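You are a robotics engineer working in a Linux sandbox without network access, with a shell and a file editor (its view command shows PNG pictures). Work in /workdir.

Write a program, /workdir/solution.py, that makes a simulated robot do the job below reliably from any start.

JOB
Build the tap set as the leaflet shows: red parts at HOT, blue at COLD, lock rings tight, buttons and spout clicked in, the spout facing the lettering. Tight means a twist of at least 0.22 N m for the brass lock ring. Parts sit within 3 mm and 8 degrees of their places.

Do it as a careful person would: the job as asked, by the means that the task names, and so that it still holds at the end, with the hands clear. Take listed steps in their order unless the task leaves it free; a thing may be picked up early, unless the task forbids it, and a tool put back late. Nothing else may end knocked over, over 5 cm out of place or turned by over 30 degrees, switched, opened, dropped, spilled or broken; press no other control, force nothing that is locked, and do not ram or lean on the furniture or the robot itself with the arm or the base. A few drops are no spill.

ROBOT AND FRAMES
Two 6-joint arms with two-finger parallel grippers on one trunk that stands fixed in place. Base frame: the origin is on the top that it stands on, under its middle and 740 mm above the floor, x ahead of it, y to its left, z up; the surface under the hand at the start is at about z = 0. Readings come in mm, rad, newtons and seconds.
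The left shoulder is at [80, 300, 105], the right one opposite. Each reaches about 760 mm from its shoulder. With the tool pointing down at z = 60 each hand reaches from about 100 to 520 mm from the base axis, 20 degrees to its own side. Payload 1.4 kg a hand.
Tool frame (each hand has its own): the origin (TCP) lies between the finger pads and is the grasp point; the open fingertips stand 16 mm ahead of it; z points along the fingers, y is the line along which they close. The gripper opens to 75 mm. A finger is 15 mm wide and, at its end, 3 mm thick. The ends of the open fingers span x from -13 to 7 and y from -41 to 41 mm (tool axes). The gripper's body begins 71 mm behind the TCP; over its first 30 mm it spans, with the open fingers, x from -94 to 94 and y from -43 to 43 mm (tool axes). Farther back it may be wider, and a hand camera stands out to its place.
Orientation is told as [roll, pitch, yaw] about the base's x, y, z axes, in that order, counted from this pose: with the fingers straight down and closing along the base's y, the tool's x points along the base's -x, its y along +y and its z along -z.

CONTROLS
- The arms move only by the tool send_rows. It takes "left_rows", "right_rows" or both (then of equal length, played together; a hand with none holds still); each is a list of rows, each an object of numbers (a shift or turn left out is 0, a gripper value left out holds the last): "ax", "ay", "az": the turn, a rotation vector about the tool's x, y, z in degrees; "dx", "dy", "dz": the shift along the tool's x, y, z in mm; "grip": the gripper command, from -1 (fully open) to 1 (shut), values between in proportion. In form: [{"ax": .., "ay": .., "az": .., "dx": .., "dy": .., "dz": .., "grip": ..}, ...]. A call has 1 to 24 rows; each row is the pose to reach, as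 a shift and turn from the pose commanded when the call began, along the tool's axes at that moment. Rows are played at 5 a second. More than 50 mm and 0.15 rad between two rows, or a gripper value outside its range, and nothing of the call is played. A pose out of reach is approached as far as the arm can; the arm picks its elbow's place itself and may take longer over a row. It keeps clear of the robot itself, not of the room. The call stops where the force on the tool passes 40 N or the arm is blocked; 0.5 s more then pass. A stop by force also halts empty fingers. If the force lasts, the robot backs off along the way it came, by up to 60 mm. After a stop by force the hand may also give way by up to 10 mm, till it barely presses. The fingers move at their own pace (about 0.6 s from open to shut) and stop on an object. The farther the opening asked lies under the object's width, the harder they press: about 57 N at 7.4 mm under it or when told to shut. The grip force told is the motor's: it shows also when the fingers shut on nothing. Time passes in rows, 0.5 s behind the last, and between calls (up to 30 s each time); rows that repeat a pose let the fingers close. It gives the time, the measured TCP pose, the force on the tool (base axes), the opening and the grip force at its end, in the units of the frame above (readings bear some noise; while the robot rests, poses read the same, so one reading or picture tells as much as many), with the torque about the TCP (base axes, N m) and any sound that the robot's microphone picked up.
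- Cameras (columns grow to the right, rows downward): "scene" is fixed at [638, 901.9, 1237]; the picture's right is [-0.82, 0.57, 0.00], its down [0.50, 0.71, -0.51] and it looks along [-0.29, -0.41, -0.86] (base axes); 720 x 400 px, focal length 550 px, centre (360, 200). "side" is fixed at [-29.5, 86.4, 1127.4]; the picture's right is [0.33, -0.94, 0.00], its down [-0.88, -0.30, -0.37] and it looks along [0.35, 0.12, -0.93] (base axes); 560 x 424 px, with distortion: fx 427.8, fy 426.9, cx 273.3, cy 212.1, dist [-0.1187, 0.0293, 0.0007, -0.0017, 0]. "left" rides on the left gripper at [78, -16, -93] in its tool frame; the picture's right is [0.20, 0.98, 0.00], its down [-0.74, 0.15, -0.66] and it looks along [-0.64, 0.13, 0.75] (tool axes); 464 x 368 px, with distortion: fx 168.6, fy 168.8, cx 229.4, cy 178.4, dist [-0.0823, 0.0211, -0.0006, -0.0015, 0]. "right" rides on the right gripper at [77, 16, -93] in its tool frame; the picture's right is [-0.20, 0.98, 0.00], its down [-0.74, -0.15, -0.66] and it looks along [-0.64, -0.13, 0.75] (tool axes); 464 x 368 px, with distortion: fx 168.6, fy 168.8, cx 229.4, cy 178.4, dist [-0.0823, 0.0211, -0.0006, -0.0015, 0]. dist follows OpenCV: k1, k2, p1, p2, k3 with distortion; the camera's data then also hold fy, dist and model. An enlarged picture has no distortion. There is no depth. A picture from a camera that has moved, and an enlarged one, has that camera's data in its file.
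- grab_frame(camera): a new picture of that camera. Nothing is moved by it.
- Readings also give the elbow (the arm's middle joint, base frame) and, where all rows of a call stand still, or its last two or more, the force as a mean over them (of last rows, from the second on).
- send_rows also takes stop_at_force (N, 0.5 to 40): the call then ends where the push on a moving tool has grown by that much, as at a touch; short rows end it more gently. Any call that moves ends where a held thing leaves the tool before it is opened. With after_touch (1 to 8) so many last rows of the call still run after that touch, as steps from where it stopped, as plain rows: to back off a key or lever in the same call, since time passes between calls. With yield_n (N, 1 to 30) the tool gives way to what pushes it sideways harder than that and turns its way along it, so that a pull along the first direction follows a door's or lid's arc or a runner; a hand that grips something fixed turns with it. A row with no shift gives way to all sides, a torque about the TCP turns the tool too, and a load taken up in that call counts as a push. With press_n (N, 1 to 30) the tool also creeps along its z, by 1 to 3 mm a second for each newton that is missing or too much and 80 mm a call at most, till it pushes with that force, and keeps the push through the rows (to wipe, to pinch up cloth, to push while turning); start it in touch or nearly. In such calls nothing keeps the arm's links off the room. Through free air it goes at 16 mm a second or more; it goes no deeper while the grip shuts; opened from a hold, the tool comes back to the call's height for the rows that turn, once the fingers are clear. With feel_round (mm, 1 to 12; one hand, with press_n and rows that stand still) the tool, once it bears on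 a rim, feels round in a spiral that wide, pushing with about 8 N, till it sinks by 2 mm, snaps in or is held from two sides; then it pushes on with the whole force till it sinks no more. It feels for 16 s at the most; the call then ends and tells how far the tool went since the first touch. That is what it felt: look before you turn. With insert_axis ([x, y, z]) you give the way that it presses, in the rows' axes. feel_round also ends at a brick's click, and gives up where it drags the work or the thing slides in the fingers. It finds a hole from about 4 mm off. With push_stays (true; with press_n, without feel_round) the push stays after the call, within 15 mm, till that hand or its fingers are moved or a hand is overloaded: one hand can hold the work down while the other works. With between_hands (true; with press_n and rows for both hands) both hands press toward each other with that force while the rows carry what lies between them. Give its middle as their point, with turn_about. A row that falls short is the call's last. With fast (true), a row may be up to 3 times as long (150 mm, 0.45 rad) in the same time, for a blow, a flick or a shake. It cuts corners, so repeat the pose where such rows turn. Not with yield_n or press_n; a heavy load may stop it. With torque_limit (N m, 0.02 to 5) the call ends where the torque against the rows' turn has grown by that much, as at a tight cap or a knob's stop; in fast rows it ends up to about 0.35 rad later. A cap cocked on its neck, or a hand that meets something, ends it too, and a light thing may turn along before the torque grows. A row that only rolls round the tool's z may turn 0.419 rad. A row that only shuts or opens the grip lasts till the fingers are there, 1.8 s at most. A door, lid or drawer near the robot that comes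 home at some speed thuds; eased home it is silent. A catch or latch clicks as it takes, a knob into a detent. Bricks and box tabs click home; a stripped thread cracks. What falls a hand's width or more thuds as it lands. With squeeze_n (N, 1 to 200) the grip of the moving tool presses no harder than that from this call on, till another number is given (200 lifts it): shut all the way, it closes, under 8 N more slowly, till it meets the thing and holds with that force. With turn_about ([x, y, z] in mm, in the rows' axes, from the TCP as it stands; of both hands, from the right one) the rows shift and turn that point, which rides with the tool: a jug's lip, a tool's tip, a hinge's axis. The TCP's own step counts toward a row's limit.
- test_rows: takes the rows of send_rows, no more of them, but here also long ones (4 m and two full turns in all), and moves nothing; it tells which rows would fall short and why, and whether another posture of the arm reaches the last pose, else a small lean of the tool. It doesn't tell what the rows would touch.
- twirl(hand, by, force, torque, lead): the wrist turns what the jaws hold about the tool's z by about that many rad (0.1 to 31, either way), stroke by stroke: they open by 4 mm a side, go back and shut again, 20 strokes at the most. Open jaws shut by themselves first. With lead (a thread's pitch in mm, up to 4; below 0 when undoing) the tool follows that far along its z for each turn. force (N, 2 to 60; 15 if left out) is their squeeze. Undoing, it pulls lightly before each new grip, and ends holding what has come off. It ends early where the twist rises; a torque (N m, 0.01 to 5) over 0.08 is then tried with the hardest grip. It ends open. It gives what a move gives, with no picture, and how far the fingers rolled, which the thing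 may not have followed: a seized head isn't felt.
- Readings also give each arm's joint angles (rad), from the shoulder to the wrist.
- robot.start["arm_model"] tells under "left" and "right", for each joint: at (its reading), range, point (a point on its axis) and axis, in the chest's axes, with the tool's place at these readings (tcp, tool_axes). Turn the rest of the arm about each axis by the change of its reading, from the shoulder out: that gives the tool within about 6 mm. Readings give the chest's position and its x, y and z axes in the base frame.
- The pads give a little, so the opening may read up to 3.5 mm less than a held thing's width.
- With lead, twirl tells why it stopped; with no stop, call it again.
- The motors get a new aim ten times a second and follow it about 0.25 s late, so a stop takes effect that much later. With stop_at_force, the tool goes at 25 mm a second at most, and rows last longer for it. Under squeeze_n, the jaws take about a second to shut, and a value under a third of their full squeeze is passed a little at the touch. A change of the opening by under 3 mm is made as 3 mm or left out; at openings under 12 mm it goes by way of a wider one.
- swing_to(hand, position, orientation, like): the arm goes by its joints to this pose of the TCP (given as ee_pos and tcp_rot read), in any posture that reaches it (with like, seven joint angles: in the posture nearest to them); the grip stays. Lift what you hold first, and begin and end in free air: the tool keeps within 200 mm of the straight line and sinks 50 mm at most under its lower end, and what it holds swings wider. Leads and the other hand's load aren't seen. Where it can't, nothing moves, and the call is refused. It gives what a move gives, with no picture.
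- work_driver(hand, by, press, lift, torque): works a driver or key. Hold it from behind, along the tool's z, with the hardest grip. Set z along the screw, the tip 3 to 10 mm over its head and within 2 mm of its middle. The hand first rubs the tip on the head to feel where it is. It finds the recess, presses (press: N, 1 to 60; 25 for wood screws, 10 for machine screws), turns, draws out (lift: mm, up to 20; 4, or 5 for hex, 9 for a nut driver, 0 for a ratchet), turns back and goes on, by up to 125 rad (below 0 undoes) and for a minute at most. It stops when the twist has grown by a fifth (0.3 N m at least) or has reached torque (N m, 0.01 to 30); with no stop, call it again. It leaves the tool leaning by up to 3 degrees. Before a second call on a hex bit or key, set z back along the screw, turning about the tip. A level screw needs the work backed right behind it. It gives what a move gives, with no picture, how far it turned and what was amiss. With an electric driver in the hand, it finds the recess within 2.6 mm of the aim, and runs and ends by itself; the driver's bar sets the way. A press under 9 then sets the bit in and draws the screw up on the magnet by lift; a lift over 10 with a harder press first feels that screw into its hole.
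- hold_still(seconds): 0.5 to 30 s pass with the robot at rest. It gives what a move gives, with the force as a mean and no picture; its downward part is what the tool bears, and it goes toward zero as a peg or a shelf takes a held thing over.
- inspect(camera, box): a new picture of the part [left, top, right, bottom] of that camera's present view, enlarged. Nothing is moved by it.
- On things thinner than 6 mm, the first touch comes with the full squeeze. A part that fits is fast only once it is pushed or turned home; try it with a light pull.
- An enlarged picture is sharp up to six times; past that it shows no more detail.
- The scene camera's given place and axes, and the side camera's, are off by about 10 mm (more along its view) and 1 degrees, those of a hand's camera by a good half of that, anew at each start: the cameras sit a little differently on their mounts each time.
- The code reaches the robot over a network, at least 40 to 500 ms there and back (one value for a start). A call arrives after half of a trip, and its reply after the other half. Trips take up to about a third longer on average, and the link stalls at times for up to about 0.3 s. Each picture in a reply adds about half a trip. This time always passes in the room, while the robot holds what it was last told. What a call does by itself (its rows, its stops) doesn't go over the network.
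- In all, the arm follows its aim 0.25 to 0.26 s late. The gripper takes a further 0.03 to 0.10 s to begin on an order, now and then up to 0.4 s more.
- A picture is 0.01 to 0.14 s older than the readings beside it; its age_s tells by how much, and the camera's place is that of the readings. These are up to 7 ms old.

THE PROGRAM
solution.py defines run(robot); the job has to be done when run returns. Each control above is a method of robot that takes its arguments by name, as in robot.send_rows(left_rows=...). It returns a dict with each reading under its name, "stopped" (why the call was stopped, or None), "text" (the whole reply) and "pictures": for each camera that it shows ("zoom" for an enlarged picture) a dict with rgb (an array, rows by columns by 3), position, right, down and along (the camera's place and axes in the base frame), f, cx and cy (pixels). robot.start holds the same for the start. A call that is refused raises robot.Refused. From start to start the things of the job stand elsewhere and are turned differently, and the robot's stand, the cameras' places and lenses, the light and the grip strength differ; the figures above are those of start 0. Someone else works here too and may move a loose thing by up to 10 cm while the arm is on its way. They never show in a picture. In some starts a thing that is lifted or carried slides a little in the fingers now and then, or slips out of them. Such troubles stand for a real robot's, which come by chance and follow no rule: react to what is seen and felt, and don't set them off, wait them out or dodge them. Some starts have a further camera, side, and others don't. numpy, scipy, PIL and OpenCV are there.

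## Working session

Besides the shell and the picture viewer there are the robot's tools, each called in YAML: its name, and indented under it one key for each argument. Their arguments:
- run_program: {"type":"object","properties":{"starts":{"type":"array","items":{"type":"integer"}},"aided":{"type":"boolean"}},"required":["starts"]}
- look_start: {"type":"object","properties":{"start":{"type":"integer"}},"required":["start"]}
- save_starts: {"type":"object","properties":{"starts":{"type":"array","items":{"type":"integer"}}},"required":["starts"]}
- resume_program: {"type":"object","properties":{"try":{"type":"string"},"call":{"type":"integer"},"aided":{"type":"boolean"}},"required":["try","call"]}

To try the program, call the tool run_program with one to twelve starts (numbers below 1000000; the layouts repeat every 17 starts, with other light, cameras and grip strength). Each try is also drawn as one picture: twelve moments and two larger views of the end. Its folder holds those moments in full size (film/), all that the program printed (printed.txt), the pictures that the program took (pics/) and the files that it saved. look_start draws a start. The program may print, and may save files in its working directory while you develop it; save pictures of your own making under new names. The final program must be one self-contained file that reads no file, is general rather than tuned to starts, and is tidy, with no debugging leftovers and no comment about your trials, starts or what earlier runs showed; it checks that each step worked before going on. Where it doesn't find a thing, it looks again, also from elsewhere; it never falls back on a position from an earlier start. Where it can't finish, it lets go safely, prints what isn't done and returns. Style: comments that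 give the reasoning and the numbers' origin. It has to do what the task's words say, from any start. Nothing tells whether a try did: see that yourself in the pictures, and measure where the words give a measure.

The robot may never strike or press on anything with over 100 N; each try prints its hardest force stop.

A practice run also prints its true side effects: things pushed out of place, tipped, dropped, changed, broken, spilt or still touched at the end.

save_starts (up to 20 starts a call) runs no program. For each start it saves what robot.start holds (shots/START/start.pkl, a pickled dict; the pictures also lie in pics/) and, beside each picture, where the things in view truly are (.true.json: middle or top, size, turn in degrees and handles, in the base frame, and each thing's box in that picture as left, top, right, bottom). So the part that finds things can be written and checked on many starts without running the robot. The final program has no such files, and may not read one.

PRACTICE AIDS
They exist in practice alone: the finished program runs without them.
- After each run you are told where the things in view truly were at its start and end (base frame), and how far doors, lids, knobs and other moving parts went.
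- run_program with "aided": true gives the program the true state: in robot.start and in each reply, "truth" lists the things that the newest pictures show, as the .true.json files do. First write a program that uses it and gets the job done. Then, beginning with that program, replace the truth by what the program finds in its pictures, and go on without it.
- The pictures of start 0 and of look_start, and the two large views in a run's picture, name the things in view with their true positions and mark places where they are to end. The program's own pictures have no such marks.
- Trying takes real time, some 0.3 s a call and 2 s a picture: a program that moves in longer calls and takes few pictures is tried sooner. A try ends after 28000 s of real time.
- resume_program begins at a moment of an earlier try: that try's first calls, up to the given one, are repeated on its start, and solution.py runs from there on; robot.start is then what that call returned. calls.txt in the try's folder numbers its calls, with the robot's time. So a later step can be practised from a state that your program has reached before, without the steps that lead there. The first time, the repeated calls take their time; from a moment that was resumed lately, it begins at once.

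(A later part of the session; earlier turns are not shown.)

```bash
cd /workdir; cat src/j_fit.py
```

```text
# ----------------------------------------------------------------------------------------------
# Fitting
# ----------------------------------------------------------------------------------------------

TIGHT, RING_TIGHT = 0.22, 4.5      # N m, as the job asks; mm of a tight ring over the deck


def well_down(kind, place):
    """Whether a part with this pose in a seat's frame has entered that seat."""
    return norm(place[:2, 3]) < 4 and place[2, 3] < kind.home + kind.proud and place[2, 2] > 0.99


def nearest_home(kind, place):
    """The right pose nearest to this one, both in a seat's frame, and whether the part counts as there. The
    limits are the job's 3 mm and 8 degrees, less about twice the error of the measurement."""
    homes = shift(z=RING_TIGHT if kind is RING else kind.home) @ kind.turns[:1 if kind is SPOUT else None]
    errors = gap(homes, place)
    best = norm(errors[:, 3:], axis=1).argmin()
    return homes[best], norm(errors[best, :2]) < 2.5 and errors[best, 2] < 2.2 and norm(errors[best, 3:5 + bool(kind.period)]) < 6


class Fitter(Picker):

    # -- looking

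    def look_at_seat(self, y):
        """A seat's frame as the main arm's camera sees it, from the deck and what is fitted there: close round the
        seat, or else farther along. The picture tells the tilt less well than the calibration does; where it
        tells little at all, that alone is used."""
        arm, seat = self.main, self.deck @ shift(y=y)
        for span in (45, 135):
            here = [thing for thing in self.things if thing.fitted and abs(gap(seat, thing.pose)[1]) < span]
            shape = sum((thing.shape.moved(inv(seat) @ thing.pose) for thing in here), DECK.moved(shift(y=-y)))
            points = carry(seat, [*grid((58, 14.5), (span, 15), (0, 1)), (0, 0, 68)])
            if arm.lens().inside(arm.lens().project(points)).mean() > 0.2:
                view = arm.zoom(box_round(arm.lens(), points, 2))
                others = [(thing.shape, arm.pose @ arm.held if thing is arm.load else thing.pose) for thing in self.things if thing not in here]
                fit = Fit(shape, seat, [view], [2, 2, 1.5, 0.06, 0.06, 0.4], (2.5, 1.5, 0.8, 0.4, 0.2), others)
                self.note('seat', Thing(Kind('seat', shape, 0), seat), view, fit)
                if fit.quality > GOOD_FIT and norm(gap(seat, fit.pose)[:3]) < 6:
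                    return fit.pose
        return seat

    def step_back(self, kind, y):
        """Take the main camera to a place near a seat from which it shows, at a slant, what may be on it."""
        arm, seat = self.main, self.deck @ shift(y=y)
        top = kind.home + kind.shape.high[2] + 3
        poses, seen = self.lookouts(arm, carry(seat, [(-40, 0, 3), (0, -40, 3), (0, 40, 3), (0, 0, max(top, 72)), (0, 0, max(top, 72) + 10)]))
        ways = (poses @ arm.mount)[:, :3, 3] - seat[:3, 3]
        self.travel(arm, poses[np.argmax(seen.mean(axis=1) ** 2 * np.minimum(angle(ways, UP), 35) / norm(ways, axis=1))])

    def look_on_seat(self, thing, frame, rise, spin):
        """The pose, in a seat's frame, of a part that may stand there up to 'rise' mm higher than it should, and up
        to 'spin' degrees turned from how it was last; None if it is not seen. The fit is held to the seat's
        axis, which makes the height and the turn the more exact."""
        arm, kind = self.main, thing.kind
        lowest = LOOSE_SPOUT if kind is SPOUT and not self.link.clicked else shift(z=RING_TIGHT if kind is RING else kind.home)
        turned = frame @ turn('z', heading((inv(frame) @ thing.pose)[:3, 0]))
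        guesses = turned @ turn('z', grid((spin * bool(kind.period), 5))[:, 0]) @ lowest
        view = zoom_on(arm, kind.shape, np.concatenate([guesses, shift(z=rise) @ guesses]), 6)
        others = [(DECK, frame @ shift(y=-gap(self.deck, frame)[1]))] + [(other.shape, other.pose) for other in self.things if other.fitted]
        if kind is SPOUT:      # it may be cocked any way about the seat's rim
            fit = likeliest_fit(kind.shape, shift(z=rise / 8) @ turned @ lowest, turned @ shift(z=8), np.array([0.5, 0.5, rise / 4, 2.5, 2.5, spin / 2]), view, others)
        else:
            fit = best_fit(kind.shape, guesses, np.outer(np.arange(-2, rise), UP), view, [0.3, 0.3, 2, 1.5, 1.5, 5], others=others, tries=3)
        self.note('on', Thing(kind, turned @ lowest), view, fit)
        place = inv(frame) @ fit.pose
        plausible = place[2, 3] > lowest[2, 3] - 4 and appearance(view, kind.shape, fit.pose, others + view.own())[1] > 0.3
        return place if plausible and fit.quality > GOOD_FIT else None

    def confirm(self, thing, y):
        """Check that a part that has been let go sits at its place. One picture may mislead, so a fault is
        believed only if it shows from two more places."""
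        seat = self.deck @ shift(y=y)
        for again in range(3):
            if again or thing.kind is SPOUT:      # the spout is too large to be seen from right over it
                self.step_back(thing.kind, y)
            place = self.look_on_seat(thing, self.look_at_seat(y), 8, 8)
            if place is not None:
                home, there = nearest_home(thing.kind, place)
                self.log('confirm', gap(home, place))
                thing.pose, thing.fitted = seat @ (home if there else place), there
                if there:
                    return
        raise Trouble('the %s does not sit at its place' % thing.kind.name)

    # -- putting on

    def insert(self, y):
        """Bring the part in the main hand onto its seat. Returns the frame of the seat, turned as the part is."""
        arm, kind = self.main, self.main.load.kind
        bottom = kind.home + (2 if kind is SPOUT else -2)      # the spout must not click in yet
        for _ in range(4):
            costs = self.seat_costs(kind, y, inv(arm.held)[None], self.heights(arm))[0]
            if not np.isfinite(costs.min()):
                raise Trouble('the %s sits too badly in the fingers to be fitted' % kind.name)
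            turned = kind.turns[costs.argmin()]
            over = self.deck @ shift(y=y, z=kind.over) @ turned @ inv(arm.held)
            if norm(gap(arm.pose, over)[:3]) > 15:
                self.travel(arm, over)
            arm.settle(over, 1.5, 2)
            self.look_in_hand(arm)
            frame = self.look_at_seat(y) @ turned
            arm.reach(shift(z=kind.over - 4) @ frame @ inv(arm.held), 0.6)
            for radius in (1.5, 2.5, 3.5, None):
                height = self.lower(arm, frame, bottom)
                self.log('low', gap(frame, arm.pose @ arm.held))
                if height < kind.home + kind.proud:
                    return frame
                if radius:
                    self.wiggle(frame, height, radius)
            arm.glide(line(arm.pose, shift(z=kind.over - height) @ arm.pose, 7.0))
        raise Trouble('the %s does not go onto its seat' % kind.name)

    def wiggle(self, frame, height, radius):
        """Rub the part round on what it has caught on, with a light push, so that a chamfer leads it in."""
        arm, k = self.main, np.arange(1, 21)
        swell = np.minimum(np.minimum(k, 20 - k) / 4, 1)
        rounds = shift(radius * swell * np.cos(k * np.pi / 4), radius * swell * np.sin(k * np.pi / 4), height - 1)
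        twists = turn('z', (arm.load.kind is HANDLE) * 2.5 * radius * swell * np.sin(k * np.pi / 3))
        arm.glide(frame @ rounds @ twists @ inv(arm.held), push=3.0)

    def press(self, tool, frame, forces):
        """From this pose of the tool, push the part in the fingers straight down its seat, harder and harder till
        it clicks, and let go."""
        arm = self.main
        for force in forces:
            if not self.link.clicked:
                arm.glide([tool] * 2, push=[force - 2, force], point=frame[:3, 3])
                self.log('press', force, self.link.readings[arm.name + '_ft_force'], gap(frame, arm.pose @ arm.held))
        self.let_go(arm, HOVER, seat_opening(arm.load.kind))
        if not self.link.clicked:
            raise Trouble('it has not clicked in')

    def tighten(self, ring, y):
        """Screw a ring down in strokes about its own axis, then draw it tight by the wrist's torque."""
        arm, seat = self.main, self.deck @ shift(y=y)
        facings = heading(seat[:3, 3] - arm.base) + np.arange(104, -105, -8)      # clockwise from above
        tools = tool_at(np.tile(carry(seat, [0, 0, RING.home + 2 + TIP]), (len(facings), 1)), facings)
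        lowest = shift(z=RING_TIGHT - RING.home) @ tools
        heights, points = self.heights(arm, ring), hand_cloud(50)
        free = (arm.room(lowest) > 5) & (heights.clearance(lowest, points, 6) > 0) & (heights.clearance(lowest, points[points[:, 2] < -30], 14) > 12)
        strokes = [np.arange(first, first + count) for count in range(4, 18) for first in range(len(free) - count + 1) if free[first:first + count].all()]
        if not strokes:
            raise Trouble('there is no room to turn the lock ring')
        stroke = max(strokes, key=lambda run: len(run) - 0.1 * abs(run.mean() - len(free) // 2))
        arm.set_grip(50)
        self.travel(arm, shift(z=HOVER) @ tools[stroke[len(stroke) // 2]])
        seen = self.look_at_seat(y)
        arm.reach(shift(z=20) @ seen @ inv(seat) @ tools[stroke[len(stroke) // 2]], 1.5)
        tools, seat, turned = shift(*seen[:3, 3] - seat[:3, 3]) @ tools[stroke], seen, 0.0
        arm.reach(tools[len(tools) // 2], 1.5)
        for _ in range(int(6 * 360 / (8 * len(tools) - 8))):      # the thread has a little over three turns
            sunk = shift(z=-min(turned / 360 * 1.5, RING.home - RING_TIGHT))      # its pitch is 1.5 mm
            about = shift(*seat[:3, 3])
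            back = wrap(heading(-tools[0, :3, 0]) - heading(-arm.pose[:3, 0]))
            arm.follow(about @ turn('z', np.linspace(-back, 0, int(abs(back) / 8) + 2)[1:]) @ inv(about) @ sunk @ tools[0], 0)
            arm.reach(sunk @ tools[0], 1.5)
            arm.set_grip(0, squeeze_n=22)      # with this squeeze the pads slip before the thread is strained
            try:
                arm.glide(sunk @ tools[1:], push=2.0, torque_limit=0.2)
                turned += 8 * len(tools) - 8
                self.log('stroke', turned, self.link.readings[arm.name + '_torque'], arm.opening)
            except Stopped:
                self.log('stroke stopped', turned, self.link.readings[arm.name + '_torque'])
                arm.set_grip(50)
                arm.reach(sunk @ tools[len(tools) // 3], 1.0)
                if self.draw_tight(sunk @ tools[len(tools) // 3]):
                    return arm.reach(shift(z=25) @ arm.pose, 2.0)
            arm.set_grip(50)
        raise Trouble('the lock ring does not get tight')

    def draw_tight(self, tool):
        """With the full grip, turn on by small steps till the twist is twice what is asked for, which leaves
        room for the wrist's friction of up to 0.1 N m in the reading."""
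        arm, tight = self.main, False
        arm.set_grip(0, squeeze_n=FULL_GRIP)
        for degrees in np.arange(2, 31, 2):
            arm.glide([tool @ turn('z', degrees)])
            twist = self.link.readings[arm.name + '_torque'][2]
            self.log('tight', degrees, twist)
            tight = twist > 2 * TIGHT
            if tight:
                break
        arm.glide([arm.pose])
        arm.set_grip(50)
        return tight

    def turn_home(self, spout):
        """Take the spout, which stands loosely in its seat, from above, and turn it to the lettering in as many
        grips as that takes. Only then is it pushed home, since it no longer swivels once it has clicked."""
        arm = self.main
        for left in range(5, -1, -1):
            yaw = heading((inv(self.deck) @ spout.pose)[:3, 0])
            spout.pose = self.deck @ turn('z', yaw) @ LOOSE_SPOUT
            number, end = self.turning_grip(spout, yaw)
            self.go_over(arm, spout, number)
            frame = self.look_at_seat(0.0)
            place = self.look_on_seat(spout, frame, 8, 15)
            if place is None:
                raise Trouble('the spout is not seen on its seat')
            self.close_on(arm, spout, frame @ place, number)
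            # It clicks in only if it is upright within a degree or so.
            turns = np.linspace(yaw + wrap(heading(place[:3, 0]) - yaw), end, int(abs(yaw - end) / 5) + 2)
            cocked = norm(gap(turn('z', turns[0]) @ LOOSE_SPOUT, place)[2:5]) > 3      # then its turn is seen less well
            self.log('turn spout', yaw, turns[0], end, gap(turn('z', turns[0]) @ LOOSE_SPOUT, place), SPOUT.grips.after[number, :3, 3])
            tools = frame @ turn('z', turns) @ shift(z=max(place[2, 3], SPOUT.home + 2)) @ inv(arm.held)
            arm.glide([*line(arm.pose, tools[0], 2.5, 1.5), *tools[1:]])
            if end == 0 and not (cocked and left > 2):
                home = frame @ shift(z=SPOUT.home) @ inv(arm.held)
                arm.reach(shift(z=2) @ home, 0.6)
                return self.press(home, frame, (8, 13, 18, 23, 28, 33))
            self.let_go(arm, HOVER, seat_opening(SPOUT))
        raise Trouble('the spout cannot be turned to the lettering')

    def turning_grip(self, spout, yaw):
        """The number of the grip that turns the spout farthest toward the lettering, and the turn that is left
        then. It is near the spigot's axis, since a push anywhere else would cock the spout."""
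        arm, grips = self.main, SPOUT.grips
        numbers, costs = self.best_grips(arm, spout, 0.8 * norm(grips.after[:, :2, 3], axis=1))
        if not len(numbers):
            raise Trouble('the spout cannot be taken on its seat')
        picks = np.unique(np.round(np.geomspace(1, len(numbers), 400)).astype(int) - 1)
        turns = np.linspace(yaw, 0, int(abs(yaw) / 6) + 2)
        tools = self.deck @ turn('z', turns) @ shift(z=SPOUT.home) @ grips.after[numbers[picks], None]
        ways = self.pose_costs(arm, tools.reshape(-1, 4, 4), seat_opening(SPOUT), self.heights(arm, spout), (0, HOVER)).reshape(len(picks), -1)
        steps = np.maximum(np.cumprod(ways < 120, axis=1).sum(axis=1), 1)
        best = np.argmin(costs[picks] + ways[np.arange(len(picks)), steps - 1].clip(0, 120) + 10 * (len(turns) - steps) + 60 * (steps < len(turns)))
        return numbers[picks[best]], turns[steps[best] - 1]

    # -- the job

    def seated(self, kind, y):
        """The part of this kind that an earlier attempt has left on this seat and that need not come off again."""
        for thing in self.things:
            place = inv(self.deck @ shift(y=y)) @ thing.pose
            if thing.kind is kind and well_down(kind, place):
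                good = self.link.clicked if kind in BUTTONS else kind in (RING, SPOUT) or nearest_home(kind, place)[1]
                return thing if good else None

    def fit(self, kind, y):
        thing = self.seated(kind, y)
        if not thing:
            thing, self.link.sounds = self.fetch(kind, y), ''
            frame = self.insert(y)
            if kind in BUTTONS:
                self.press(self.main.pose, frame, (6, 10, 14, 19, 25))
            else:
                self.let_go(self.main, HOVER if kind is SPOUT else 25, seat_opening(kind))
        self.busy = self.main, thing
        if kind is RING:
            self.tighten(thing, y)
        if kind is SPOUT and not self.link.clicked:
            self.turn_home(thing)
        self.confirm(thing, y)

    def free_hand(self, y):
        """After a mishap: get the hand empty and clear. Returns the part that it was dealing with, if the place
        of that is now in doubt."""
        for arm in self.arms:
            arm.anchor()
        if not self.busy:
            return None
        arm, thing = self.busy
        if arm.load and holds(arm) and not well_down(thing.kind, inv(self.deck @ shift(y=y)) @ arm.pose @ arm.held):
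            return self.put_aside(arm)
        if arm.load and not holds(arm):      # it has slipped out, and lies somewhere below
            thing.pose, arm.load = thing.kind.grounded(arm.pose @ arm.held), None
        self.let_go(arm, HOVER)
        return thing

    def find_again(self, thing, y):
        """Look for a part on its seat, if it was last near that, and else round its last place."""
        kind, seat = thing.kind, self.deck @ shift(y=y)
        if norm(gap(seat, thing.pose)[:2]) < 40:
            thing.pose = seat @ shift(z=kind.home) @ turn('z', heading((inv(seat) @ thing.pose)[:3, 0]))
            for _ in range(3):
                self.step_back(kind, y)
                place = self.look_on_seat(thing, self.look_at_seat(y), kind.over - kind.home - 6, 45)
                if place is not None:
                    thing.pose = seat @ place
                    return
        # The block may have been moved together with a spout that stood in it.
        gone = [thing] + [other for other in self.things if other.kind is BLOCK and kind is SPOUT]
        self.things, self.busy = [other for other in self.things if other not in gone], None
        self.lost += gone
        self.search(8, True, thing.middle)

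    def attempt(self, kind, y):
        self.busy, self.link.sounds = None, ''
        for again in range(8):
            try:
                doubtful = self.free_hand(y) if again else None
                if doubtful:
                    self.find_again(doubtful, y)
                self.log('STEP', kind.name, y)
                return self.fit(kind, y)
            except Trouble as trouble:
                print('%s: %s' % (kind.name, trouble))
                self.log('TROUBLE', trouble)
        with contextlib.suppress(Trouble):
            self.free_hand(y)
        raise Trouble('the %s is not fitted, nor is any part that comes after it' % kind.name)

    def build(self):
        self.begin()
        self.search(14)
        if not self.hot_side:
            raise Trouble('the lettering is not seen')
        hot = SEAT_PITCH * np.sign(self.hot_side)
        self.log('hot', self.hot_side)
        self.note('map', None, None, None)
        pairs = [VALVES, (RING, RING), (BELL, BELL), (HANDLE, HANDLE), BUTTONS]
        for kind, y in [step for pair in pairs for step in zip(pair, (hot, -hot))] + [(COLLAR, 0.0), (SPOUT, 0.0)]:
            self.attempt(kind, y)


def run(robot):
    job = Fitter(robot)
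    try:
        job.build()
        print('The tap set is built.')
    except Trouble as trouble:
        print('Not done: %s.' % trouble)
    if job.main:
        job.go_to_look(job.main, job.parked(job.main))
```

```bash
cd /workdir; cat src/a_core.py
```

```text
import collections
import contextlib
import functools
import itertools

import cv2
import numpy as np
from scipy.optimize import least_squares
from scipy.spatial.transform import Rotation

# ----------------------------------------------------------------------------------------------
# Poses: 4 x 4 matrices, in mm. Most helpers also take stacks of them.
# ----------------------------------------------------------------------------------------------

DOWN = np.diag([-1.0, 1.0, -1.0, 1.0])      # the tool at roll = pitch = yaw = 0


def shift(x=0.0, y=0.0, z=0.0):
    x, y, z = np.broadcast_arrays(x, y, z)
    T = np.tile(np.eye(4), x.shape + (1, 1))
    T[..., 0, 3], T[..., 1, 3], T[..., 2, 3] = x, y, z
    return T


def turn(axis, degrees):
    a = np.radians(degrees)
    i, j = {'x': (1, 2), 'y': (2, 0), 'z': (0, 1)}[axis]
    T = np.tile(np.eye(4), np.shape(a) + (1, 1))
    T[..., i, i] = T[..., j, j] = np.cos(a)
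    T[..., j, i], T[..., i, j] = np.sin(a), -np.sin(a)
    return T


def step(v):
    """The pose for a shift v[:3] in mm and a rotation vector v[3:] in degrees."""
    v = np.asarray(v, float)
    T = shift(v[..., 0], v[..., 1], v[..., 2])
    T[..., :3, :3] = Rotation.from_rotvec(v[..., 3:].reshape(-1, 3), degrees=True).as_matrix().reshape(v.shape[:-1] + (3, 3))
    return T


def gap(A, B):
    """The step that leads from A to B, along A's axes."""
    D = inv(A) @ B
    return np.concatenate([D[..., :3, 3], Rotation.from_matrix(D[..., :3, :3]).as_rotvec(degrees=True)], axis=-1)


def lever(B):
    """The matrix that turns a small step of a pose A into the step of the pose A @ B."""
    return np.array([gap(B, step(v) @ B) for v in 0.01 * np.eye(6)]).T / 0.01


def carry(T, points):
    return np.asarray(points, float) @ np.swapaxes(T[..., :3, :3], -1, -2) + (
        T[..., None, :3, 3] if T.ndim > 2 else T[:3, 3])


def unit(v):
    return v / (norm(v, axis=-1, keepdims=True) + 1e-12)


def heading(v):
    return np.degrees(np.arctan2(v[..., 1], v[..., 0]))


def wrap(degrees, period=360.0):
    return (degrees + period / 2) % period - period / 2


def angle(a, b):
    return np.degrees(np.arccos(np.clip(np.sum(unit(a) * unit(b), axis=-1), -1, 1)))


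def line(A, B, stride=25.0, twist=6.0):
    """Poses on the straight way from A (left out) to B, at most stride mm or twist degrees apart."""
    d = gap(A, B)
    n = int(max(1, np.ceil(norm(d[:3]) / stride), np.ceil(norm(d[3:]) / twist)))
    return np.array([A @ step(d * k / n) for k in range(1, n + 1)])


def tool_at(point, facing, lean=0.0):
    """The tool with its fingers leaning from straight down toward the heading 'facing'."""
    point = np.asarray(point, float)
    return shift(*np.moveaxis(point, -1, 0)) @ turn('z', facing) @ turn('y', -np.asarray(lean)) @ DOWN


inv = np.linalg.inv
norm = np.linalg.norm
UP = np.array([0.0, 0.0, 1.0])


class Trouble(Exception):
    """A step did not work; the text says what was seen or felt."""


class Stopped(Trouble):
    """The robot ended a move early."""


# ----------------------------------------------------------------------------------------------
# Pictures
# ----------------------------------------------------------------------------------------------

def camera_pose(picture):
    T = shift(*picture['position'])
    T[:3, :3] = Rotation.from_matrix(np.c_[picture['right'], picture['down'], picture['along']]).as_matrix()
    return T


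class View:
    """A picture. That of a hand's camera keeps the arm's reading, so its place follows the calibration."""

    def __init__(self, picture, arm=None):
        self.rgb = picture['rgb']
        self.size = np.array(self.rgb.shape[1::-1])
        self.focal = np.array([picture['f'], picture.get('fy', picture['f'])])
        self.centre = np.array([picture['cx'], picture['cy']])
        self.dist = np.array(picture.get('dist', np.zeros(5)), float)
        self.arm, self.pose = arm, camera_pose(picture)
        if arm:
            self.read = self.pose @ inv(arm.told_mount)
            self.opening = arm.opening
            self.update()

    def update(self):
        self.hand = self.arm.true_pose(self.read)
        self.pose = self.hand @ self.arm.mount

    @property
    def eye(self):
        return self.pose[:3, 3]

    def project(self, points):
        """Pixels of points in the base frame; far outside the picture for those out of view."""
        X = (points - self.eye) @ self.pose[:3, :3]
        xy = X[..., :2] / np.maximum(X[..., 2:], 1e-3)
        r2 = np.sum(xy * xy, axis=-1, keepdims=True)
        xy = np.where(r2 < 6.0, xy, 50.0)       # the lens formula folds back beyond the field of view
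        if self.dist.any():
            k1, k2, p1, p2, k3 = self.dist
            r2, x, y = np.minimum(r2, 6.0), xy[..., :1], xy[..., 1:]
            xy = xy * (1 + r2 * (k1 + r2 * (k2 + r2 * k3))) + np.concatenate(
                [2 * p1 * x * y + p2 * (r2 + 2 * x * x), p1 * (r2 + 2 * y * y) + 2 * p2 * x * y], axis=-1)
        return xy * self.focal + self.centre

    def inside(self, pixels, border=3):
        return np.all((pixels >= border) & (pixels <= self.size - 1 - border), axis=-1)

    def rays(self, pixels):
        pixels = np.asarray(pixels, float)
        xy = ((pixels - self.centre) / self.focal).reshape(-1, 1, 2)
        if self.dist.any():
            xy = cv2.undistortPointsIter(xy, np.eye(3), self.dist, None, None, (cv2.TERM_CRITERIA_COUNT, 20, 0))
        d = np.c_[xy.reshape(-1, 2), np.ones(len(xy))] @ self.pose[:3, :3].T
        return unit(d).reshape(pixels.shape[:-1] + (3,))

    def on_ray(self, rays, z):
        return self.eye + rays * ((z - self.eye[2]) / np.minimum(rays[..., 2], -1e-3))[..., None]

    def at_height(self, pixels, z):
        return self.on_ray(self.rays(pixels), z)

    def own(self):
        """The hand's own parts in this view, as (shape, pose)."""
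        return hand_parts(self.hand, self.opening)

    def scale(self, point):
        """Pixels a millimetre at this point."""
        return self.focal[0] / max((point - self.eye) @ self.pose[:3, 2], 10.0)


# ----------------------------------------------------------------------------------------------
# The arms
# ----------------------------------------------------------------------------------------------

# Measured on the arms: how far each joint trails its aim (degrees, at a reach of 200 mm), and its stiffness (N m a degree).
FRICTION = np.array([0.2, 0.33, 0.25, 0.28, 0.25, 0.25])
STIFFNESS = np.radians([80, 80, 80, 10, 10, 10])


def as_row(values):
    return dict(zip(('dx', 'dy', 'dz', 'ax', 'ay', 'az'), map(float, values)))


class Link:
    """The robot, with the newest of all its readings and all sounds that it has heard."""

    def __init__(self, robot):
        self.robot, self.readings, self.sounds = robot, dict(robot.start), ''

    def call(self, control, **arguments):
        try:
            reply = getattr(self.robot, control)(**arguments)
        except self.robot.Refused as refusal:
            raise Trouble('%s is refused: %s' % (control, refusal))
        self.readings.update(reply)
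        self.sounds += ' %s' % reply['heard'] if reply.get('heard') else ''
        return reply

    @property
    def clicked(self):
        """Whether a catch has snapped in and has not popped out since."""
        return self.sounds.rfind('snap') > self.sounds.rfind('pop')


class Arm:
    """Kinematics, calibration and moves of one arm. Poses are true ones unless they are called 'read'.

    Joint angles, in degrees, are: heading, shoulder, elbow, wrist pitch, wrist swing, wrist roll.
    """

    def __init__(self, link, name):
        self.link, self.name = link, name
        start = link.robot.start
        model = start['arm_model'][name]
        used = [i for i, (low, high) in enumerate(model['range']) if high > low]
        points = np.array(model['point'])[used] + start['chest position']
        axes = unit(np.array(model['axis'])[used])
        tool = shift(*(np.array(model['tcp']) + start['chest position']))
        tool[:3, :3] = Rotation.from_matrix(np.array(model['tool_axes']).T).as_matrix()
        # The last two axes meet in the wrist's centre, so the joints can be solved in closed form.
        wrist = points[4] + axes[4] * ((points[5] - points[4]) @ axes[4])
        self.base = np.r_[points[0][:2], points[1][2]]
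        self.shoulder = norm(points[1] - self.base)
        self.links = [norm(points[2] - points[1]), norm(points[3] - points[2]), norm(wrist - points[3])]
        self.wrist = carry(inv(tool), wrist)
        at = self.joints(tool)
        sense = np.sign(np.sum(self.chain(at)[2] * axes, axis=1))
        room = np.degrees(np.array(model['range'])[used] - np.array(model['at'])[used, None])
        self.limits = np.sort(at[:, None] + sense[:, None] * room, axis=1)
        self.side = np.sign(self.base[1])
        self.first, self.command, self.sag = self.read, self.read, np.zeros(6)
        self.load = self.held = None      # the thing in the fingers, and its pose in the tool's frame
        self.told_mount = inv(self.read) @ camera_pose(start['pictures'][name])
        self.set_errors(np.zeros(21))

    # -- kinematics

    def chain(self, q):
        """The tool's pose, and a point on each joint's axis and that axis."""
        q = np.moveaxis(np.asarray(q, float), -1, 0)
        frames = [shift(*self.base) @ turn('z', q[0])]
        frames.append(frames[-1] @ shift(x=self.shoulder) @ turn('y', q[1]))
        frames.append(frames[-1] @ shift(z=self.links[0]) @ turn('y', q[2]))
        frames.append(frames[-1] @ shift(z=self.links[1]) @ turn('y', q[3]))
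        frames.append(frames[-1] @ shift(z=self.links[2]) @ turn('x', q[4]))
        frames.append(frames[-1] @ turn('z', q[5]))
        points = np.stack([f[..., :3, 3] for f in frames], axis=-2)
        axes = np.stack([f[..., :3, k] for f, k in zip(frames, (2, 1, 1, 1, 0, 2))], axis=-2)
        return frames[-1] @ shift(*-self.wrist), points, axes

    def joints(self, T):
        """The joint angles for a pose, elbow up; beyond the arm's length, those of the arm stretched toward it."""
        centre = T[..., :3, :3] @ self.wrist + T[..., :3, 3] - self.base
        first = heading(centre)
        R = turn('z', -first) @ T
        pitch = np.arctan2(R[..., 0, 2], R[..., 2, 2]) % (2 * np.pi)
        swing = -np.arcsin(np.clip(R[..., 1, 2], -1, 1))
        roll = np.arctan2(R[..., 1, 0], R[..., 1, 1])
        upper, fore, hand = self.links
        out = norm(centre[..., :2], axis=-1) - self.shoulder - hand * np.sin(pitch)
        high = centre[..., 2] - hand * np.cos(pitch)
        elbow = np.arccos(np.clip((out ** 2 + high ** 2 - upper ** 2 - fore ** 2) / (2 * upper * fore), -1, 1))
        shoulder = np.arctan2(out, high) - np.arctan2(fore * np.sin(elbow), upper + fore * np.cos(elbow))
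        rest = np.degrees([shoulder, elbow, pitch - shoulder - elbow, swing, roll])
        return np.stack([first, *rest], axis=-1)

    def room(self, T):
        """Degrees that the motor nearest to its end has left in this true pose. An elbow bent by under 24
        degrees counts as at its end, since the arm then swings instead of coming to rest. Also counted, at 0.6
        degrees a mm, is the room before the arm is so folded that the robot refuses: it keeps a point behind
        the camera some 85 mm from the upper arm's axis and from the foot's."""
        q = self.motors(T)
        foot, shoulder, elbow = np.moveaxis(self.chain(q)[1][..., :3, :], -2, 0)
        rooms = [np.minimum(q - self.limits[:, 0], self.limits[:, 1] - q).min(axis=-1), 0.7 * (q[..., 2] - 24)]
        point = (T @ shift(41, 0, -117))[..., :3, 3] - shoulder
        for way in (unit(elbow - shoulder), unit(foot * [1, 1, 0] - shoulder)):
            rooms.append(0.6 * (norm(point - way * np.maximum(np.sum(point * way, axis=-1, keepdims=True), 0), axis=-1) - 80))
        return np.min(rooms, axis=0)

    def friction(self, q):
        """The shoulder's friction grows with the weight's lever; that of the other joints hardly changes."""
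        reach = norm(self.chain(q)[0][:2, 3] - self.base[:2])
        return FRICTION * [1, max(reach / 200, 1), 1, 1, 1, 1]

    # -- calibration

    def set_errors(self, errors):
        """Six of the camera's mount, the six motors' zeros, the give of four joints, five of the arm's foot."""
        self.errors = errors
        self.mount = self.told_mount @ step(errors[:6])
        self.foot = shift(*self.base[:2]) @ step(np.r_[errors[16:], 0]) @ shift(*-self.base[:2])

    def joint_errors(self, q):
        # A joint gives in proportion to the weight's lever about it. The masses (kg) of upper arm,
        # forearm, wrist and gripper are rough: their scale goes into the fitted give (degrees a N m).
        tool, points, axes = self.chain(q)
        masses = ((1.2, (points[..., 1, :] + points[..., 2, :]) / 2, 2), (1.0, (points[..., 2, :] + points[..., 3, :]) / 2, 3),
                  (0.4, points[..., 4, :], 4), (0.9, points[..., 5, :] + 70 * tool[..., :3, 2], 6))
        torque = np.zeros(np.shape(q))
        for kg, centre, carried_by in masses:
            lever = np.cross(centre[..., None, :] - points, -UP)
            torque += kg * 9.81e-3 * np.sum(lever * axes, axis=-1) * (np.arange(6) < carried_by)
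        return self.errors[6:12] + np.r_[0, self.errors[12:16], 0] * torque

    def true_pose(self, read):
        q = self.joints(read)
        return self.foot @ self.chain(q + self.joint_errors(q))[0]

    def motors(self, true):
        """The angles that the motors read in this true pose."""
        q = self.joints(inv(self.foot) @ true)
        return q - self.joint_errors(q - self.joint_errors(q))

    # -- readings

    @property
    def read(self):
        readings = self.link.readings
        T = shift(*readings[self.name + '_ee_pos'])
        T[:3, :3] = Rotation.from_euler('xyz', readings[self.name + '_tcp_rot']).as_matrix()
        return T @ DOWN

    @property
    def pose(self):
        return self.true_pose(self.read)

    @property
    def opening(self):
        return self.link.readings[self.name + '_opening']

    def lens(self, pose=None):
        """A view for working out pixels only: that of the camera with the hand in this pose."""
        view = View(self.link.robot.start['pictures'][self.name])
        view.pose = (self.pose if pose is None else pose) @ self.mount
        return view

    def look(self):
        return View(self.link.call('grab_frame', camera=self.name)['pictures'][self.name], self)

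    def zoom(self, box):
        reply = self.link.call('inspect', camera=self.name, box=[int(round(v)) for v in np.clip(box, 0, np.tile(self.lens().size, 2))])
        return View(reply['pictures']['zoom'], self)

    # -- moves

    def play(self, goals, rest=0, **options):
        """Command these read poses, in as many rows as they need, and rest some rows at the last."""
        reads = [self.command]
        for T in goals:
            reads.extend(line(reads[-1], T, 45.0, 8.2))      # a row may be 50 mm and 8.6 degrees long
        reads += reads[-1:] * rest
        part, later = reads[1:25], reads[25:]
        reply = self.link.call('send_rows', **{self.name + '_rows': [as_row(gap(self.command, T)) for T in part]}, **options)
        self.command = part[-1]
        if reply['stopped']:
            self.anchor()
            raise Stopped('the %s arm stopped: %s' % (self.name, reply['stopped']))
        if any('out of reach' in key for key in reply):      # by a little, or only on the way, this does no harm
            self.anchor()
            if norm(gap(self.read, part[-1])[:3]) > (60 if later else 12):
                raise Stopped('the %s arm cannot get there' % self.name)
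        if later:
            self.play(later, **options)

    def allows(self, poses):
        """Whether the robot would let the hand go through these true poses: it knows its own body best."""
        reads = self.chain(self.motors(np.asarray(poses)))[0][::-(len(poses) // 25 + 1)][::-1]
        return 'fall short' not in self.link.robot.test_rows(**{self.name + '_rows': [as_row(gap(self.command, T)) for T in reads]})['text']

    def may_work_at(self, poses):
        """Whether the hand may come from above and go through these true poses, even 5 mm nearer to its foot."""
        poses = shift(*unit((self.base - poses[0][:3, 3]) * [1, 1, 0]) * 5) @ np.asarray(poses)
        first = self.joints(poses[0])
        above = self.chain(np.r_[first[0], -10, 95, 75, first[4:]])[0]
        way = [*self.joint_way(self.pose, above, 150)[::-3][::-1], *self.joint_way(above, poses[0], 60)[::-2][::-1], *poses[1:]]
        return self.allows(way[-24:])

    def aim(self, angles, **options):
        limited = np.clip(angles, *(self.limits + [0.5, -0.5]).T)
        self.play(self.chain(limited)[0], **options)

    def follow(self, poses, rest=2):
        """Go through true poses, then let the soft joints come to rest for some rows."""
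        self.aim(self.motors(np.asarray(poses)) + self.sag, rest=rest)

    def settle(self, goal, within=0.8, tries=3):
        """Come to rest close to a true pose, in free air. A sway that dies away leaves each joint in
        the middle of its friction; what is left then is the arm's sag, which later aims allow for."""
        q = self.motors(goal)
        sways = np.multiply.outer([1, -0.85, 0.7, -0.55, 0.4, -0.25, 0, 0], 2.2 * self.friction(q))
        for _ in range(tries):
            self.aim(q + self.sag + sways)
            self.sag = np.clip(self.sag + 0.6 * (q - self.joints(self.read)), -1.5, 1.5)
            if norm(gap(self.pose, goal)[:3]) < within:
                break

    def glide(self, poses, push=0.0, point=None, **options):
        """Follow true poses closely: each joint is aimed ahead by its friction. With a push (N, straight
        down through the point) each is also aimed as far beyond as that force will bend it back."""
        q = self.motors(np.asarray(poses))
        ahead = self.friction(q[-1]) * np.tanh(np.diff(q, axis=0, prepend=[self.joints(self.read)]) / 0.15)
        tool, points, axes = self.chain(q[-1])
        at = tool[:3, 3] if point is None else carry(inv(self.foot), point)
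        bend = np.sum(np.cross(at - points, -UP) * axes, axis=-1) / 1000 / STIFFNESS
        aims = q + self.sag + ahead + np.multiply.outer(np.broadcast_to(push, len(q)), bend)
        return self.aim([*aims, aims[-1]], **options)

    def reach(self, goal, within=0.9):
        """Go straight to a true pose near things, where there is no room to sway."""
        self.glide(line(self.pose, goal, 8.0, 4.0))
        for _ in range(4):
            if not within < norm(gap(self.pose, goal)[:3]) < 10:      # farther off, something is in the way
                break
            self.sag = np.clip(self.sag + 0.3 * (self.motors(goal) - self.joints(self.read)), -1.5, 1.5)
            self.glide([goal])

    def anchor(self):
        """Make the commanded pose known again after a stop, by commanding the pose that is read."""
        readings, read = self.link.readings, self.read
        with contextlib.suppress(Trouble):
            self.link.call('swing_to', hand=self.name, position=readings[self.name + '_ee_pos'],
                           orientation=readings[self.name + '_tcp_rot'], like=readings[self.name + '_joint angles'])
        self.command = read

    def joint_way(self, A, B, stride=35.0):
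        """Poses from A to B with all joints turning evenly, which stays within their ranges."""
        a, b = self.joints(A), self.joints(B)
        coarse = self.chain(np.linspace(a, b, 6))[0]
        length = sum(max(norm(d[:3]) / stride, norm(d[3:]) / 7.0) for d in map(gap, coarse[:-1], coarse[1:]))
        return self.chain(np.linspace(a, b, int(length) + 2)[1:])[0]

    def set_grip(self, opening, **options):
        row = {'grip': float(np.clip(1 - 2 * opening / 75.0, -1, 1))}
        return self.link.call('send_rows', **{self.name + '_rows': [row, row]}, **options)

    def around(self, facing, reach, z, lean, roll=0.0):
        """A pose given from this arm's base; headings count toward the arm's own side."""
        a = np.radians(facing * self.side)
        point = np.stack([self.base[0] + reach * np.cos(a), self.base[1] + reach * np.sin(a), z + 0 * a], axis=-1)
        return tool_at(point, facing * self.side, lean) @ turn('z', roll)

    def bones(self, poses):
        """Points on the axes of the forearm and of the upper arm's far half, with the hand in these poses."""
        shares = np.array([0.5, 0.75, 1, 1.2, 1.4, 1.6, 1.8, 2])
        return np.maximum(1 - np.abs(shares[:, None] - np.arange(3)), 0) @ self.chain(self.joints(poses))[1][..., 1:4, :]

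    def limbs(self, pose):
        """The upper arm and the forearm with the hand in this pose, as (shape, pose)."""
        _, points, axes = self.chain(self.joints(pose))
        ways = unit(points[2:4] - points[1:3])
        frames = shift(*points[1:3].T)
        frames[:, :3, :3] = np.stack([np.cross(axes[1:3], ways), axes[1:3], ways], axis=-1)
        return [(LIMB, frame) for frame in frames]
```

```bash
cd /workdir; cat src/b_things.py src/e_room.py
```

```text
# The finger's sections from its root to its tip, for the finger on the +y side with its pad at y = 0.
FINGER = [(-92, 9, 3.2, 29, -66), (-92, 8.2, 2.8, 25, -58), (-62, 7.8, 2.5, 22.6, -55), (-25.8, 7.4, -0.4, 6.3, -15.2),
          (-7.1, 7.7, -0.4, 1.75, 9.7), (-4, 5.5, -0.4, 1.7, 11.7)]
TIP = 14.0      # the fingers touch a table this far ahead of the TCP, a little beyond what is seen of them
MIRROR = np.diag([1.0, -1.0, 1.0, 1.0])
BODY = block(-92, 12, -43, 43, -130, -68, DARK)
CAMERA = block(64, 100, -32, 32, -120, -82, DARK)
WRIST = block(-90, 2, -45, 45, -215, -130, DARK)
LIMB = lathe([(0, -50), (55, -50), (55, 300), (0, 300)], DARK, 12)


@functools.lru_cache(64)
def fingers(opening, sections=len(FINGER)):
    finger = prism(FINGER[-sections:], DARK).moved(shift(y=opening / 2))
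    return finger + finger.moved(MIRROR)


def hand_parts(hand, opening):
    return [(fingers(round(opening, 1)), hand), (BODY, hand)]


# The deck's frame: the origin on its top at the middle seat, x away from the lettering, y toward HOT.
DECK_HEIGHT, SEAT_HEIGHT, SEAT_PITCH = 56.3, 13.0, 100.0
SEAT = lathe([(9.5, 0), (13.55, 0), (13.55, SEAT_HEIGHT), (9.5, SEAT_HEIGHT), (9.5, 0)], BRASS)
DECK = (block(-58.1, 49.5, -159.8, 159.8, -17.4, 0, CREAM) + block(-58.1, 49.5, -159.8, -142, -DECK_HEIGHT, -17.4, CREAM)
        + block(-58.1, 49.5, 142, 159.8, -DECK_HEIGHT, -17.4, CREAM)
        + SEAT.moved(shift(y=-SEAT_PITCH)) + SEAT + SEAT.moved(shift(y=SEAT_PITCH)))


def valve_shape(colour):
    body = [(0, 0), (8.1, 0), (8.9, 0.8), (8.9, 7.9), (8.9, 22), (12.5, 22), (12.5, 25), (7, 25), (7, 31.9), (5, 34), (5, 44), (0, 44)]
    return (lathe(body, [colour] * 3 + [BRASS] * 4 + [colour] * 2 + [BRASS] * 2, 32)
            + prism([(-3.5, 3.5, -3.5, 3.5, 44), (-3.5, 3.5, -3.5, 3.5, 63.8), (-2.6, 2.6, -2.6, 2.6, 66.3)], BRASS)
            + lathe([(2.6, 66.3), (2.6, 75.2), (1.8, 76), (0, 76)], BRASS, 16))


def handle_shape():
    shape = lathe([(5, 0), (10.1, 0), (10.1, 5), (13.8, 7.3), (16.6, 12.3), (16.7, 16.8), (14.8, 22.1), (9, 22.6), (6, 22.6)], GOLD, 32)
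    shape += Shape((np.array([[(-k, -k, z), (k, -k, z), (k, k, z), (-k, k, z)] for k, z in ((6, 22.6), (3.75, 22.6), (3.75, 0), (6, 0))], float), GOLD))
    arm = lathe([(3.9, 13), (5.6, 24), (4.5, 27), (0, 28.3)], CHROME, 16).moved(shift(z=14.8) @ turn('y', 90))
    return sum((arm.moved(turn('z', a)) for a in (0, 90, 180, 270)), shape)


SPOUT_RISE, SPOUT_BEND, SPOUT_ARC = 81.7, 39.5, 148.3


def along_spout(degrees):
    """The frame on the spout's tube this far round its bend, with z along the tube."""
    return shift(x=-SPOUT_BEND, z=SPOUT_RISE) @ turn('y', -np.asarray(degrees, float)) @ shift(x=SPOUT_BEND)


def spout_shape():
    spigot = [(0, 0), (7.7, 0)] + [(8.9, z) for z in (1.2, 6.2, 7.8, 13.2, 14.8, 21)]      # with two rubber rings
    foot = lathe(spigot + [(16.3, 21), (16.3, 23), (10.5, 27), (10.5, SPOUT_RISE)], [BRASS] * 3 + [DARK, BRASS] * 2 + [CHROME] * 4, 24)
    bend = Shape((carry(along_spout(np.linspace(0, SPOUT_ARC, 15)), carry(turn('z', np.arange(24) * 15), [(10.5, 0, 0)])[:, 0]), CHROME))
    return foot + bend + lathe([(10.5, 0), (12, 0), (12, 14.3), (0, 14.3)], GOLD, 24).moved(along_spout(SPOUT_ARC))


def across(z, turns=36):
    """Pinches across a part's axis at this height: frames whose y is the line along which fingers close."""
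    return shift(z=z) @ turn('z', np.arange(turns) * 360 / turns)


# The tool's poses in the part's frame before and after the fingers shut, their openings then, and a cost.
Grips = collections.namedtuple('Grips', 'before after openings widths costs')


class Kind:
    """A kind of thing. Its frame has the origin in the middle of its underside, and z up as it is fitted.

    period: the turn about z after which it looks the same, 0 for a round one.
    pinches: where it can be taken, as (frames, width, cost).
    rests: the ways in which it lies still on a table, as (tilt about x, turn about its own z); the usual one first.
    over, home: its height above the deck while it is aimed, and once it is fitted.
    proud: how far above home it may stand when it has entered its seat but is not yet pushed in.
    """

    def __init__(self, name, shape, period, pinches=(), rests=((0, 0),), over=0.0, home=0.0, proud=2.5):
        self.name, self.shape, self.period, self.pinches = name, shape, period, pinches
        self.over, self.home, self.proud = over, home, proud
        self.rests = [self.grounded(turn('x', x) @ turn('z', z) @ shift(*-shape.middle)) for x, z in rests]
        self.turns = turn('z', np.arange(0, 360, period if 0 < period < 360 else 10))

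    def grounded(self, pose):
        """This pose, raised or lowered till the thing touches the table."""
        return shift(z=-carry(pose, self.shape.quads)[..., 2].min()) @ pose

    def seen_resting(self, pose, eye, level):
        """This pose, moved along the line of sight, which a picture tells least, till it rests at this level."""
        way = carry(pose, self.shape.middle) - eye
        return shift(*way * (level + self.grounded(pose)[2, 3] - pose[2, 3]) / way[2]) @ pose

    def grips(self):
        """All grips that take the part at a pinch and touch it nowhere else. The tips reach 2 to 11 mm past the
        pinch and may be 4 mm off its middle, to get at a part that is hemmed in; a deep bite in the middle is
        safest. As a last resort, one finger of the wide open hand draws a squat, round part to the other."""
        pitch, bite, aside = np.array(list(itertools.product(np.arange(-180, 180, 7.5), (2, 5, 8, 11), (-4, 0, 4)))).T
        points, found = cloud(self.shape, self.shape.radius / 12), []
        heights, backs, outsides = np.array([(z, x, y) for x, _, _, y, z in FINGER]).T
        for frames, width, cost in self.pinches:
            far = (75 - width) / 2 - 6
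            for frame in frames:
                tools = frame @ turn('y', -pitch) @ DOWN @ shift(x=aside, z=bite - TIP)
                x, y, z = np.moveaxis(carry(inv(tools), points), -1, 0)
                beside = (np.abs(y) > width / 2 + 1) & (np.abs(y) < opening_for(width) / 2 + np.interp(z, heights, outsides) + 2)
                fouled = beside & (z < TIP + 1) & (x < 10) & (x > np.interp(z, heights, backs) - 2) | (z < heights[0] + 6)
                free = ~fouled.any(axis=1)
                for drawn in (0, -far, far) if self.period == 0 and far > 8 else (0,):
                    found.append(np.broadcast_arrays(opening_for(width + 2 * abs(drawn)), width, drawn, (cost + 2.5 * (11 - bite) + 7 * np.abs(aside))[free]) + (tools[free],))
        openings, widths, drawn, costs, tools = map(np.concatenate, zip(*found))
        return Grips(tools @ shift(y=drawn), tools, openings, widths, costs + 60 * (drawn != 0))


ANY_WAY_UP = (0, 0), (90, 0), (180, 0)


def opening_for(width):
    return np.minimum(np.round(width + 16), 75)


# The valve's top pin ends 68 mm above the deck, so parts that go over it are aimed from a little higher.
RED_VALVE, BLUE_VALVE = VALVES = tuple(Kind(name + ' valve', valve_shape(colour), 90, [(across(56, 4), 7, 0), (across(61, 4), 7, 20)], ((0, 0), (80.3, 0), (101.2, 0)), over=24, home=-8.3)
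                         for name, colour in (('red', RED), ('blue', BLUE)))
RING = Kind('lock ring', lathe([(16, 0), (17.8, 0), (18, 15), (17, 16), (7.6, 16), (7.6, 13), (14, 13), (14, 0), (16, 0)], BRASS), 0,
            [(across(9), 36, 0)], ANY_WAY_UP, over=76, home=9.2)
BELL = Kind('bell cover', lathe([(23, 0), (27, 0), (27, 2.9), (22.4, 5.9), (22.5, 22), (20.8, 27.5), (18.7, 32.3), (16.4, 35), (13.4, 36.7),
                                 (5.5, 38), (5.5, 35.5), (12, 34.5), (15, 32.8), (17, 30.5), (19.5, 24), (20, 0), (23, 0)], CHROME), 0, [(across(19), 45, 0)], ((0, 0), (103, 0), (180, 0)), over=76)
HANDLE = Kind('cross handle', handle_shape(), 90, [(across(15.5, 4), 56.6, 0), (turn('z', 45) @ across(15.5, 4), 33.4, 20)], ((0, 0), (53, 45), (180, 0)), over=76, home=38)
RED_BUTTON, BLUE_BUTTON = BUTTONS = tuple(Kind(name + ' button', lathe([(0, 0), (8.5, 0), (8.5, 11), (7.2, 12.5), (0, 12.5)], colour, 32), 0,
                                [(across(8), 17, 0)], ANY_WAY_UP, over=76, home=60, proud=4.5) for name, colour in (('red', RED), ('blue', BLUE)))
COLLAR = Kind('collar', lathe([(20, 0), (27, 0), (27, 8.9), (18.9, 14), (14.05, 14), (14.05, 0), (20, 0)], GOLD), 0, [(across(6.5), 54, 0)], ANY_WAY_UP, over=36)
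SPOUT = Kind('spout', spout_shape(), 360,
             [(across(z, 24), 21, 0) for z in (55, 75)] + [(along_spout(a) @ across(0, 24), 21, a / 4) for a in range(15, 140, 20)],
             rests=((93, 0), (-93, 0)), over=26, home=-8, proud=14)
# Before it is pushed home, the spout stands a little higher and leans to its nozzle as far as the seat lets it.
LOOSE_SPOUT = shift(z=SPOUT.home + 12) @ turn('y', -3.6) @ shift(z=-11)
BLOCK = Kind('block', block(-35, 35, -100, 100, 0, 26, WOOD), 180)
HOLE_FLOOR = 5.0      # mm over the table, in the block's holes
LEAFLET = Kind('leaflet', prism([(-210, 210, -96.5, 96, 0), (-210, 210, 90, 96.5, 265)], CREAM), 360)


class Thing:
    def __init__(self, kind, pose):
        self.kind, self.shape, self.pose, self.fitted = kind, kind.shape, pose, False

    def move_to(self, seen):
        """Take the place and turn of this pose, but stay on the same support: a picture tells heights worst."""
        self.pose = shift(z=self.pose[2, 3] - self.kind.grounded(self.pose)[2, 3]) @ self.kind.grounded(seen)

    @property
    def middle(self):
        return carry(self.pose, self.shape.middle)
# ----------------------------------------------------------------------------------------------
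# Room to move
# ----------------------------------------------------------------------------------------------

@functools.lru_cache(64)
def cloud(shape, spacing):
    return shape.scatter(int(shape.areas.sum() / spacing ** 2))[0]


def dense(shape, pose):
    return carry(pose, cloud(shape, 1.2 if shape.radius < 180 else 2.5))


@functools.lru_cache(64)
def hand_cloud(opening):
    """Points on the hand, densest at the fingertips, which come nearest to things."""
    corners = prism([*FINGER[:-1], (*FINGER[-2][:4], TIP)], DARK).skins[0][0][1:-1]
    rails = [np.linspace(a, b, n).reshape(-1, 3) for a, b, n in zip(corners[:-1], corners[1:], (1, 2, 6, 7, 2))]
    tip = np.linspace(corners[-2:, :2].reshape(-1, 3), corners[-2:, :1:-1].reshape(-1, 3), 2).reshape(-1, 3)
    finger = np.vstack([*rails, tip, corners.mean(axis=1)]) + [0, opening / 2, 0]
    # The bulky parts count 4 mm larger than they are, since they are farther from what the camera measures.
    bulk = [shape.middle + (shape.high - shape.low + 8) / 2 * grid((1, 0.5), (1, 0.5), (1, 1)) for shape in (BODY, CAMERA, WRIST)]
    return np.vstack([finger, finger * [1, -1, 1], *bulk])


class Heights:
    """The height of whatever stands at each place, for keeping clear of it."""

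    CELL, CORNER, SIZE = 2.0, np.array([-300.0, -1100.0]), (650, 1100)

    def __init__(self, things):
        self.maps = {0: np.zeros(self.SIZE, np.float32)}
        for shape, pose in things:
            points = dense(shape, pose)
            np.maximum.at(self.maps[0], self.cells(points), points[:, 2].astype(np.float32))

    def cells(self, points):
        index = np.clip(((points[..., :2] - self.CORNER) / self.CELL).astype(int), 0, np.subtract(self.SIZE, 1))
        return index[..., 0], index[..., 1]

    def at(self, points, margin):
        """The greatest height within this margin of each point."""
        if margin not in self.maps:
            disc = cv2.getStructuringElement(cv2.MORPH_ELLIPSE, (2 * int(margin / self.CELL) + 1,) * 2)
            self.maps[margin] = cv2.dilate(self.maps[0], disc)
        return self.maps[margin][self.cells(points)]

    def clearance(self, poses, points, margin):
        """For each pose, how far the lowest of the points stays over what is within the margin."""
        placed = carry(poses, points)
        return np.min(placed[..., 2] - self.at(placed, margin), axis=-1)

    def shows(self, eyes, points):
        """Whether nothing stands between each eye and each point."""
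        ways = unit(eyes[..., None, :] - points)
        return np.all([self.at(p, 2) <= p[..., 2] + 2 for p in (points + ways * d for d in (8, 16, 28, 42, 60, 80, 110, 150))], axis=0)


class Cover:
    """What the known things hide in a view, in cells of 0.01 rad, with a rim of one cell for their errors."""

    def __init__(self, view, things):
        self.view, self.cell = view, view.focal[0] / 100
        self.depth = np.full((view.size[::-1] / self.cell).astype(int) + 1, 1e4, np.float32)
        points = np.vstack([dense(*thing) for thing in things])
        pixels = view.project(points)
        seen = view.inside(pixels, 0)
        np.minimum.at(self.depth, self.cells(pixels[seen]), norm(points[seen] - view.eye, axis=1).astype(np.float32))
        self.depth = cv2.erode(self.depth, np.ones((3, 3)))

    def cells(self, pixels):
        index = (np.clip(pixels, 0, self.view.size - 1) / self.cell).astype(int)
        return index[..., 1], index[..., 0]

    def shows(self, points, pixels):
        return self.view.inside(pixels) & (norm(points - self.view.eye, axis=-1) < self.depth[self.cells(pixels)] + 12)


def arm_depths(arm, poses, heights):
    """For each pose of the hand, how deep the arm's links (35 mm in radius) reach into what stands below them."""
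    bones = arm.bones(poses)
    return np.max(heights.at(bones, 36) + 35 - bones[..., 2], axis=-1)


def plan_route(arm, goal, heights, points):
    """True poses from where the arm is to the goal that keep these points (tool axes) and the arm well clear."""
    def depths(poses, margin):
        return np.maximum(-heights.clearance(poses, points, margin), arm_depths(arm, poses, heights))

    ends = np.array([arm.pose, goal])
    a, b = joints = arm.joints(ends)
    folded = arm.joints(arm.around(0, 200, 270, 35))
    shares = np.r_[0:1:6j, 1.08:1.92:13j, 2:3:6j]
    for boldness in (1, 2, 3):
        # Two waypoints: each end drawn some way toward a high, folded posture, and a little at random.
        draws = RANDOM.random((160, 2, 8))
        draws[0, :, :2] = 0
        vias = joints + draws[..., :1] * (folded - joints) * [0, 1, 1, 1, 0.7, 0]
        vias += boldness * draws[..., 1:2] * (draws[..., 2:] - 0.5) * [20, 30, 30, 30, 20, 0]
        vias[1:] = np.clip(vias[1:], *(arm.limits + [8, -8]).T)
        knots = np.concatenate([np.tile(a, (len(vias), 1, 1)), vias, np.tile(b, (len(vias), 1, 1))], axis=1)
        poses = arm.chain(np.maximum(1 - np.abs(shares[:, None] - np.arange(4)), 0) @ knots)[0]
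        lengths = norm(np.diff(carry(poses, [(0, 0, 0), (0, 0, -150)]), axis=1), axis=-1).mean(axis=-1)
        # The arm trails and cuts corners by up to 20 mm, and a part not yet seen may stand 76 mm high.
        lack = (np.maximum(depths(poses, 6) + 10, 0) + 0.15 * np.maximum(depths(poses, 24) + 10, 0) + 0.5 * np.maximum(5 - arm.room(poses), 0)
                + 0.03 * np.maximum(86 - carry(poses, points)[..., 2].min(axis=-1), 0))
        costs = np.sum(lengths * (1 + (lack[:, 1:] + lack[:, :-1]) / 2), axis=1)
        ways = [np.concatenate([arm.joint_way(A, B) for A, B in zip(best[:-1], best[1:])]) for best in arm.chain(knots[np.argsort(costs)[:5]])[0]]
        ways = [way for way in ways if depths(way, 6).max() < max(depths(ends, 6).max() + 3, 0)]
        if ways:
            return next(filter(arm.allows, ways), ways[0])
    raise Trouble('the %s arm finds no free way' % arm.name)
```

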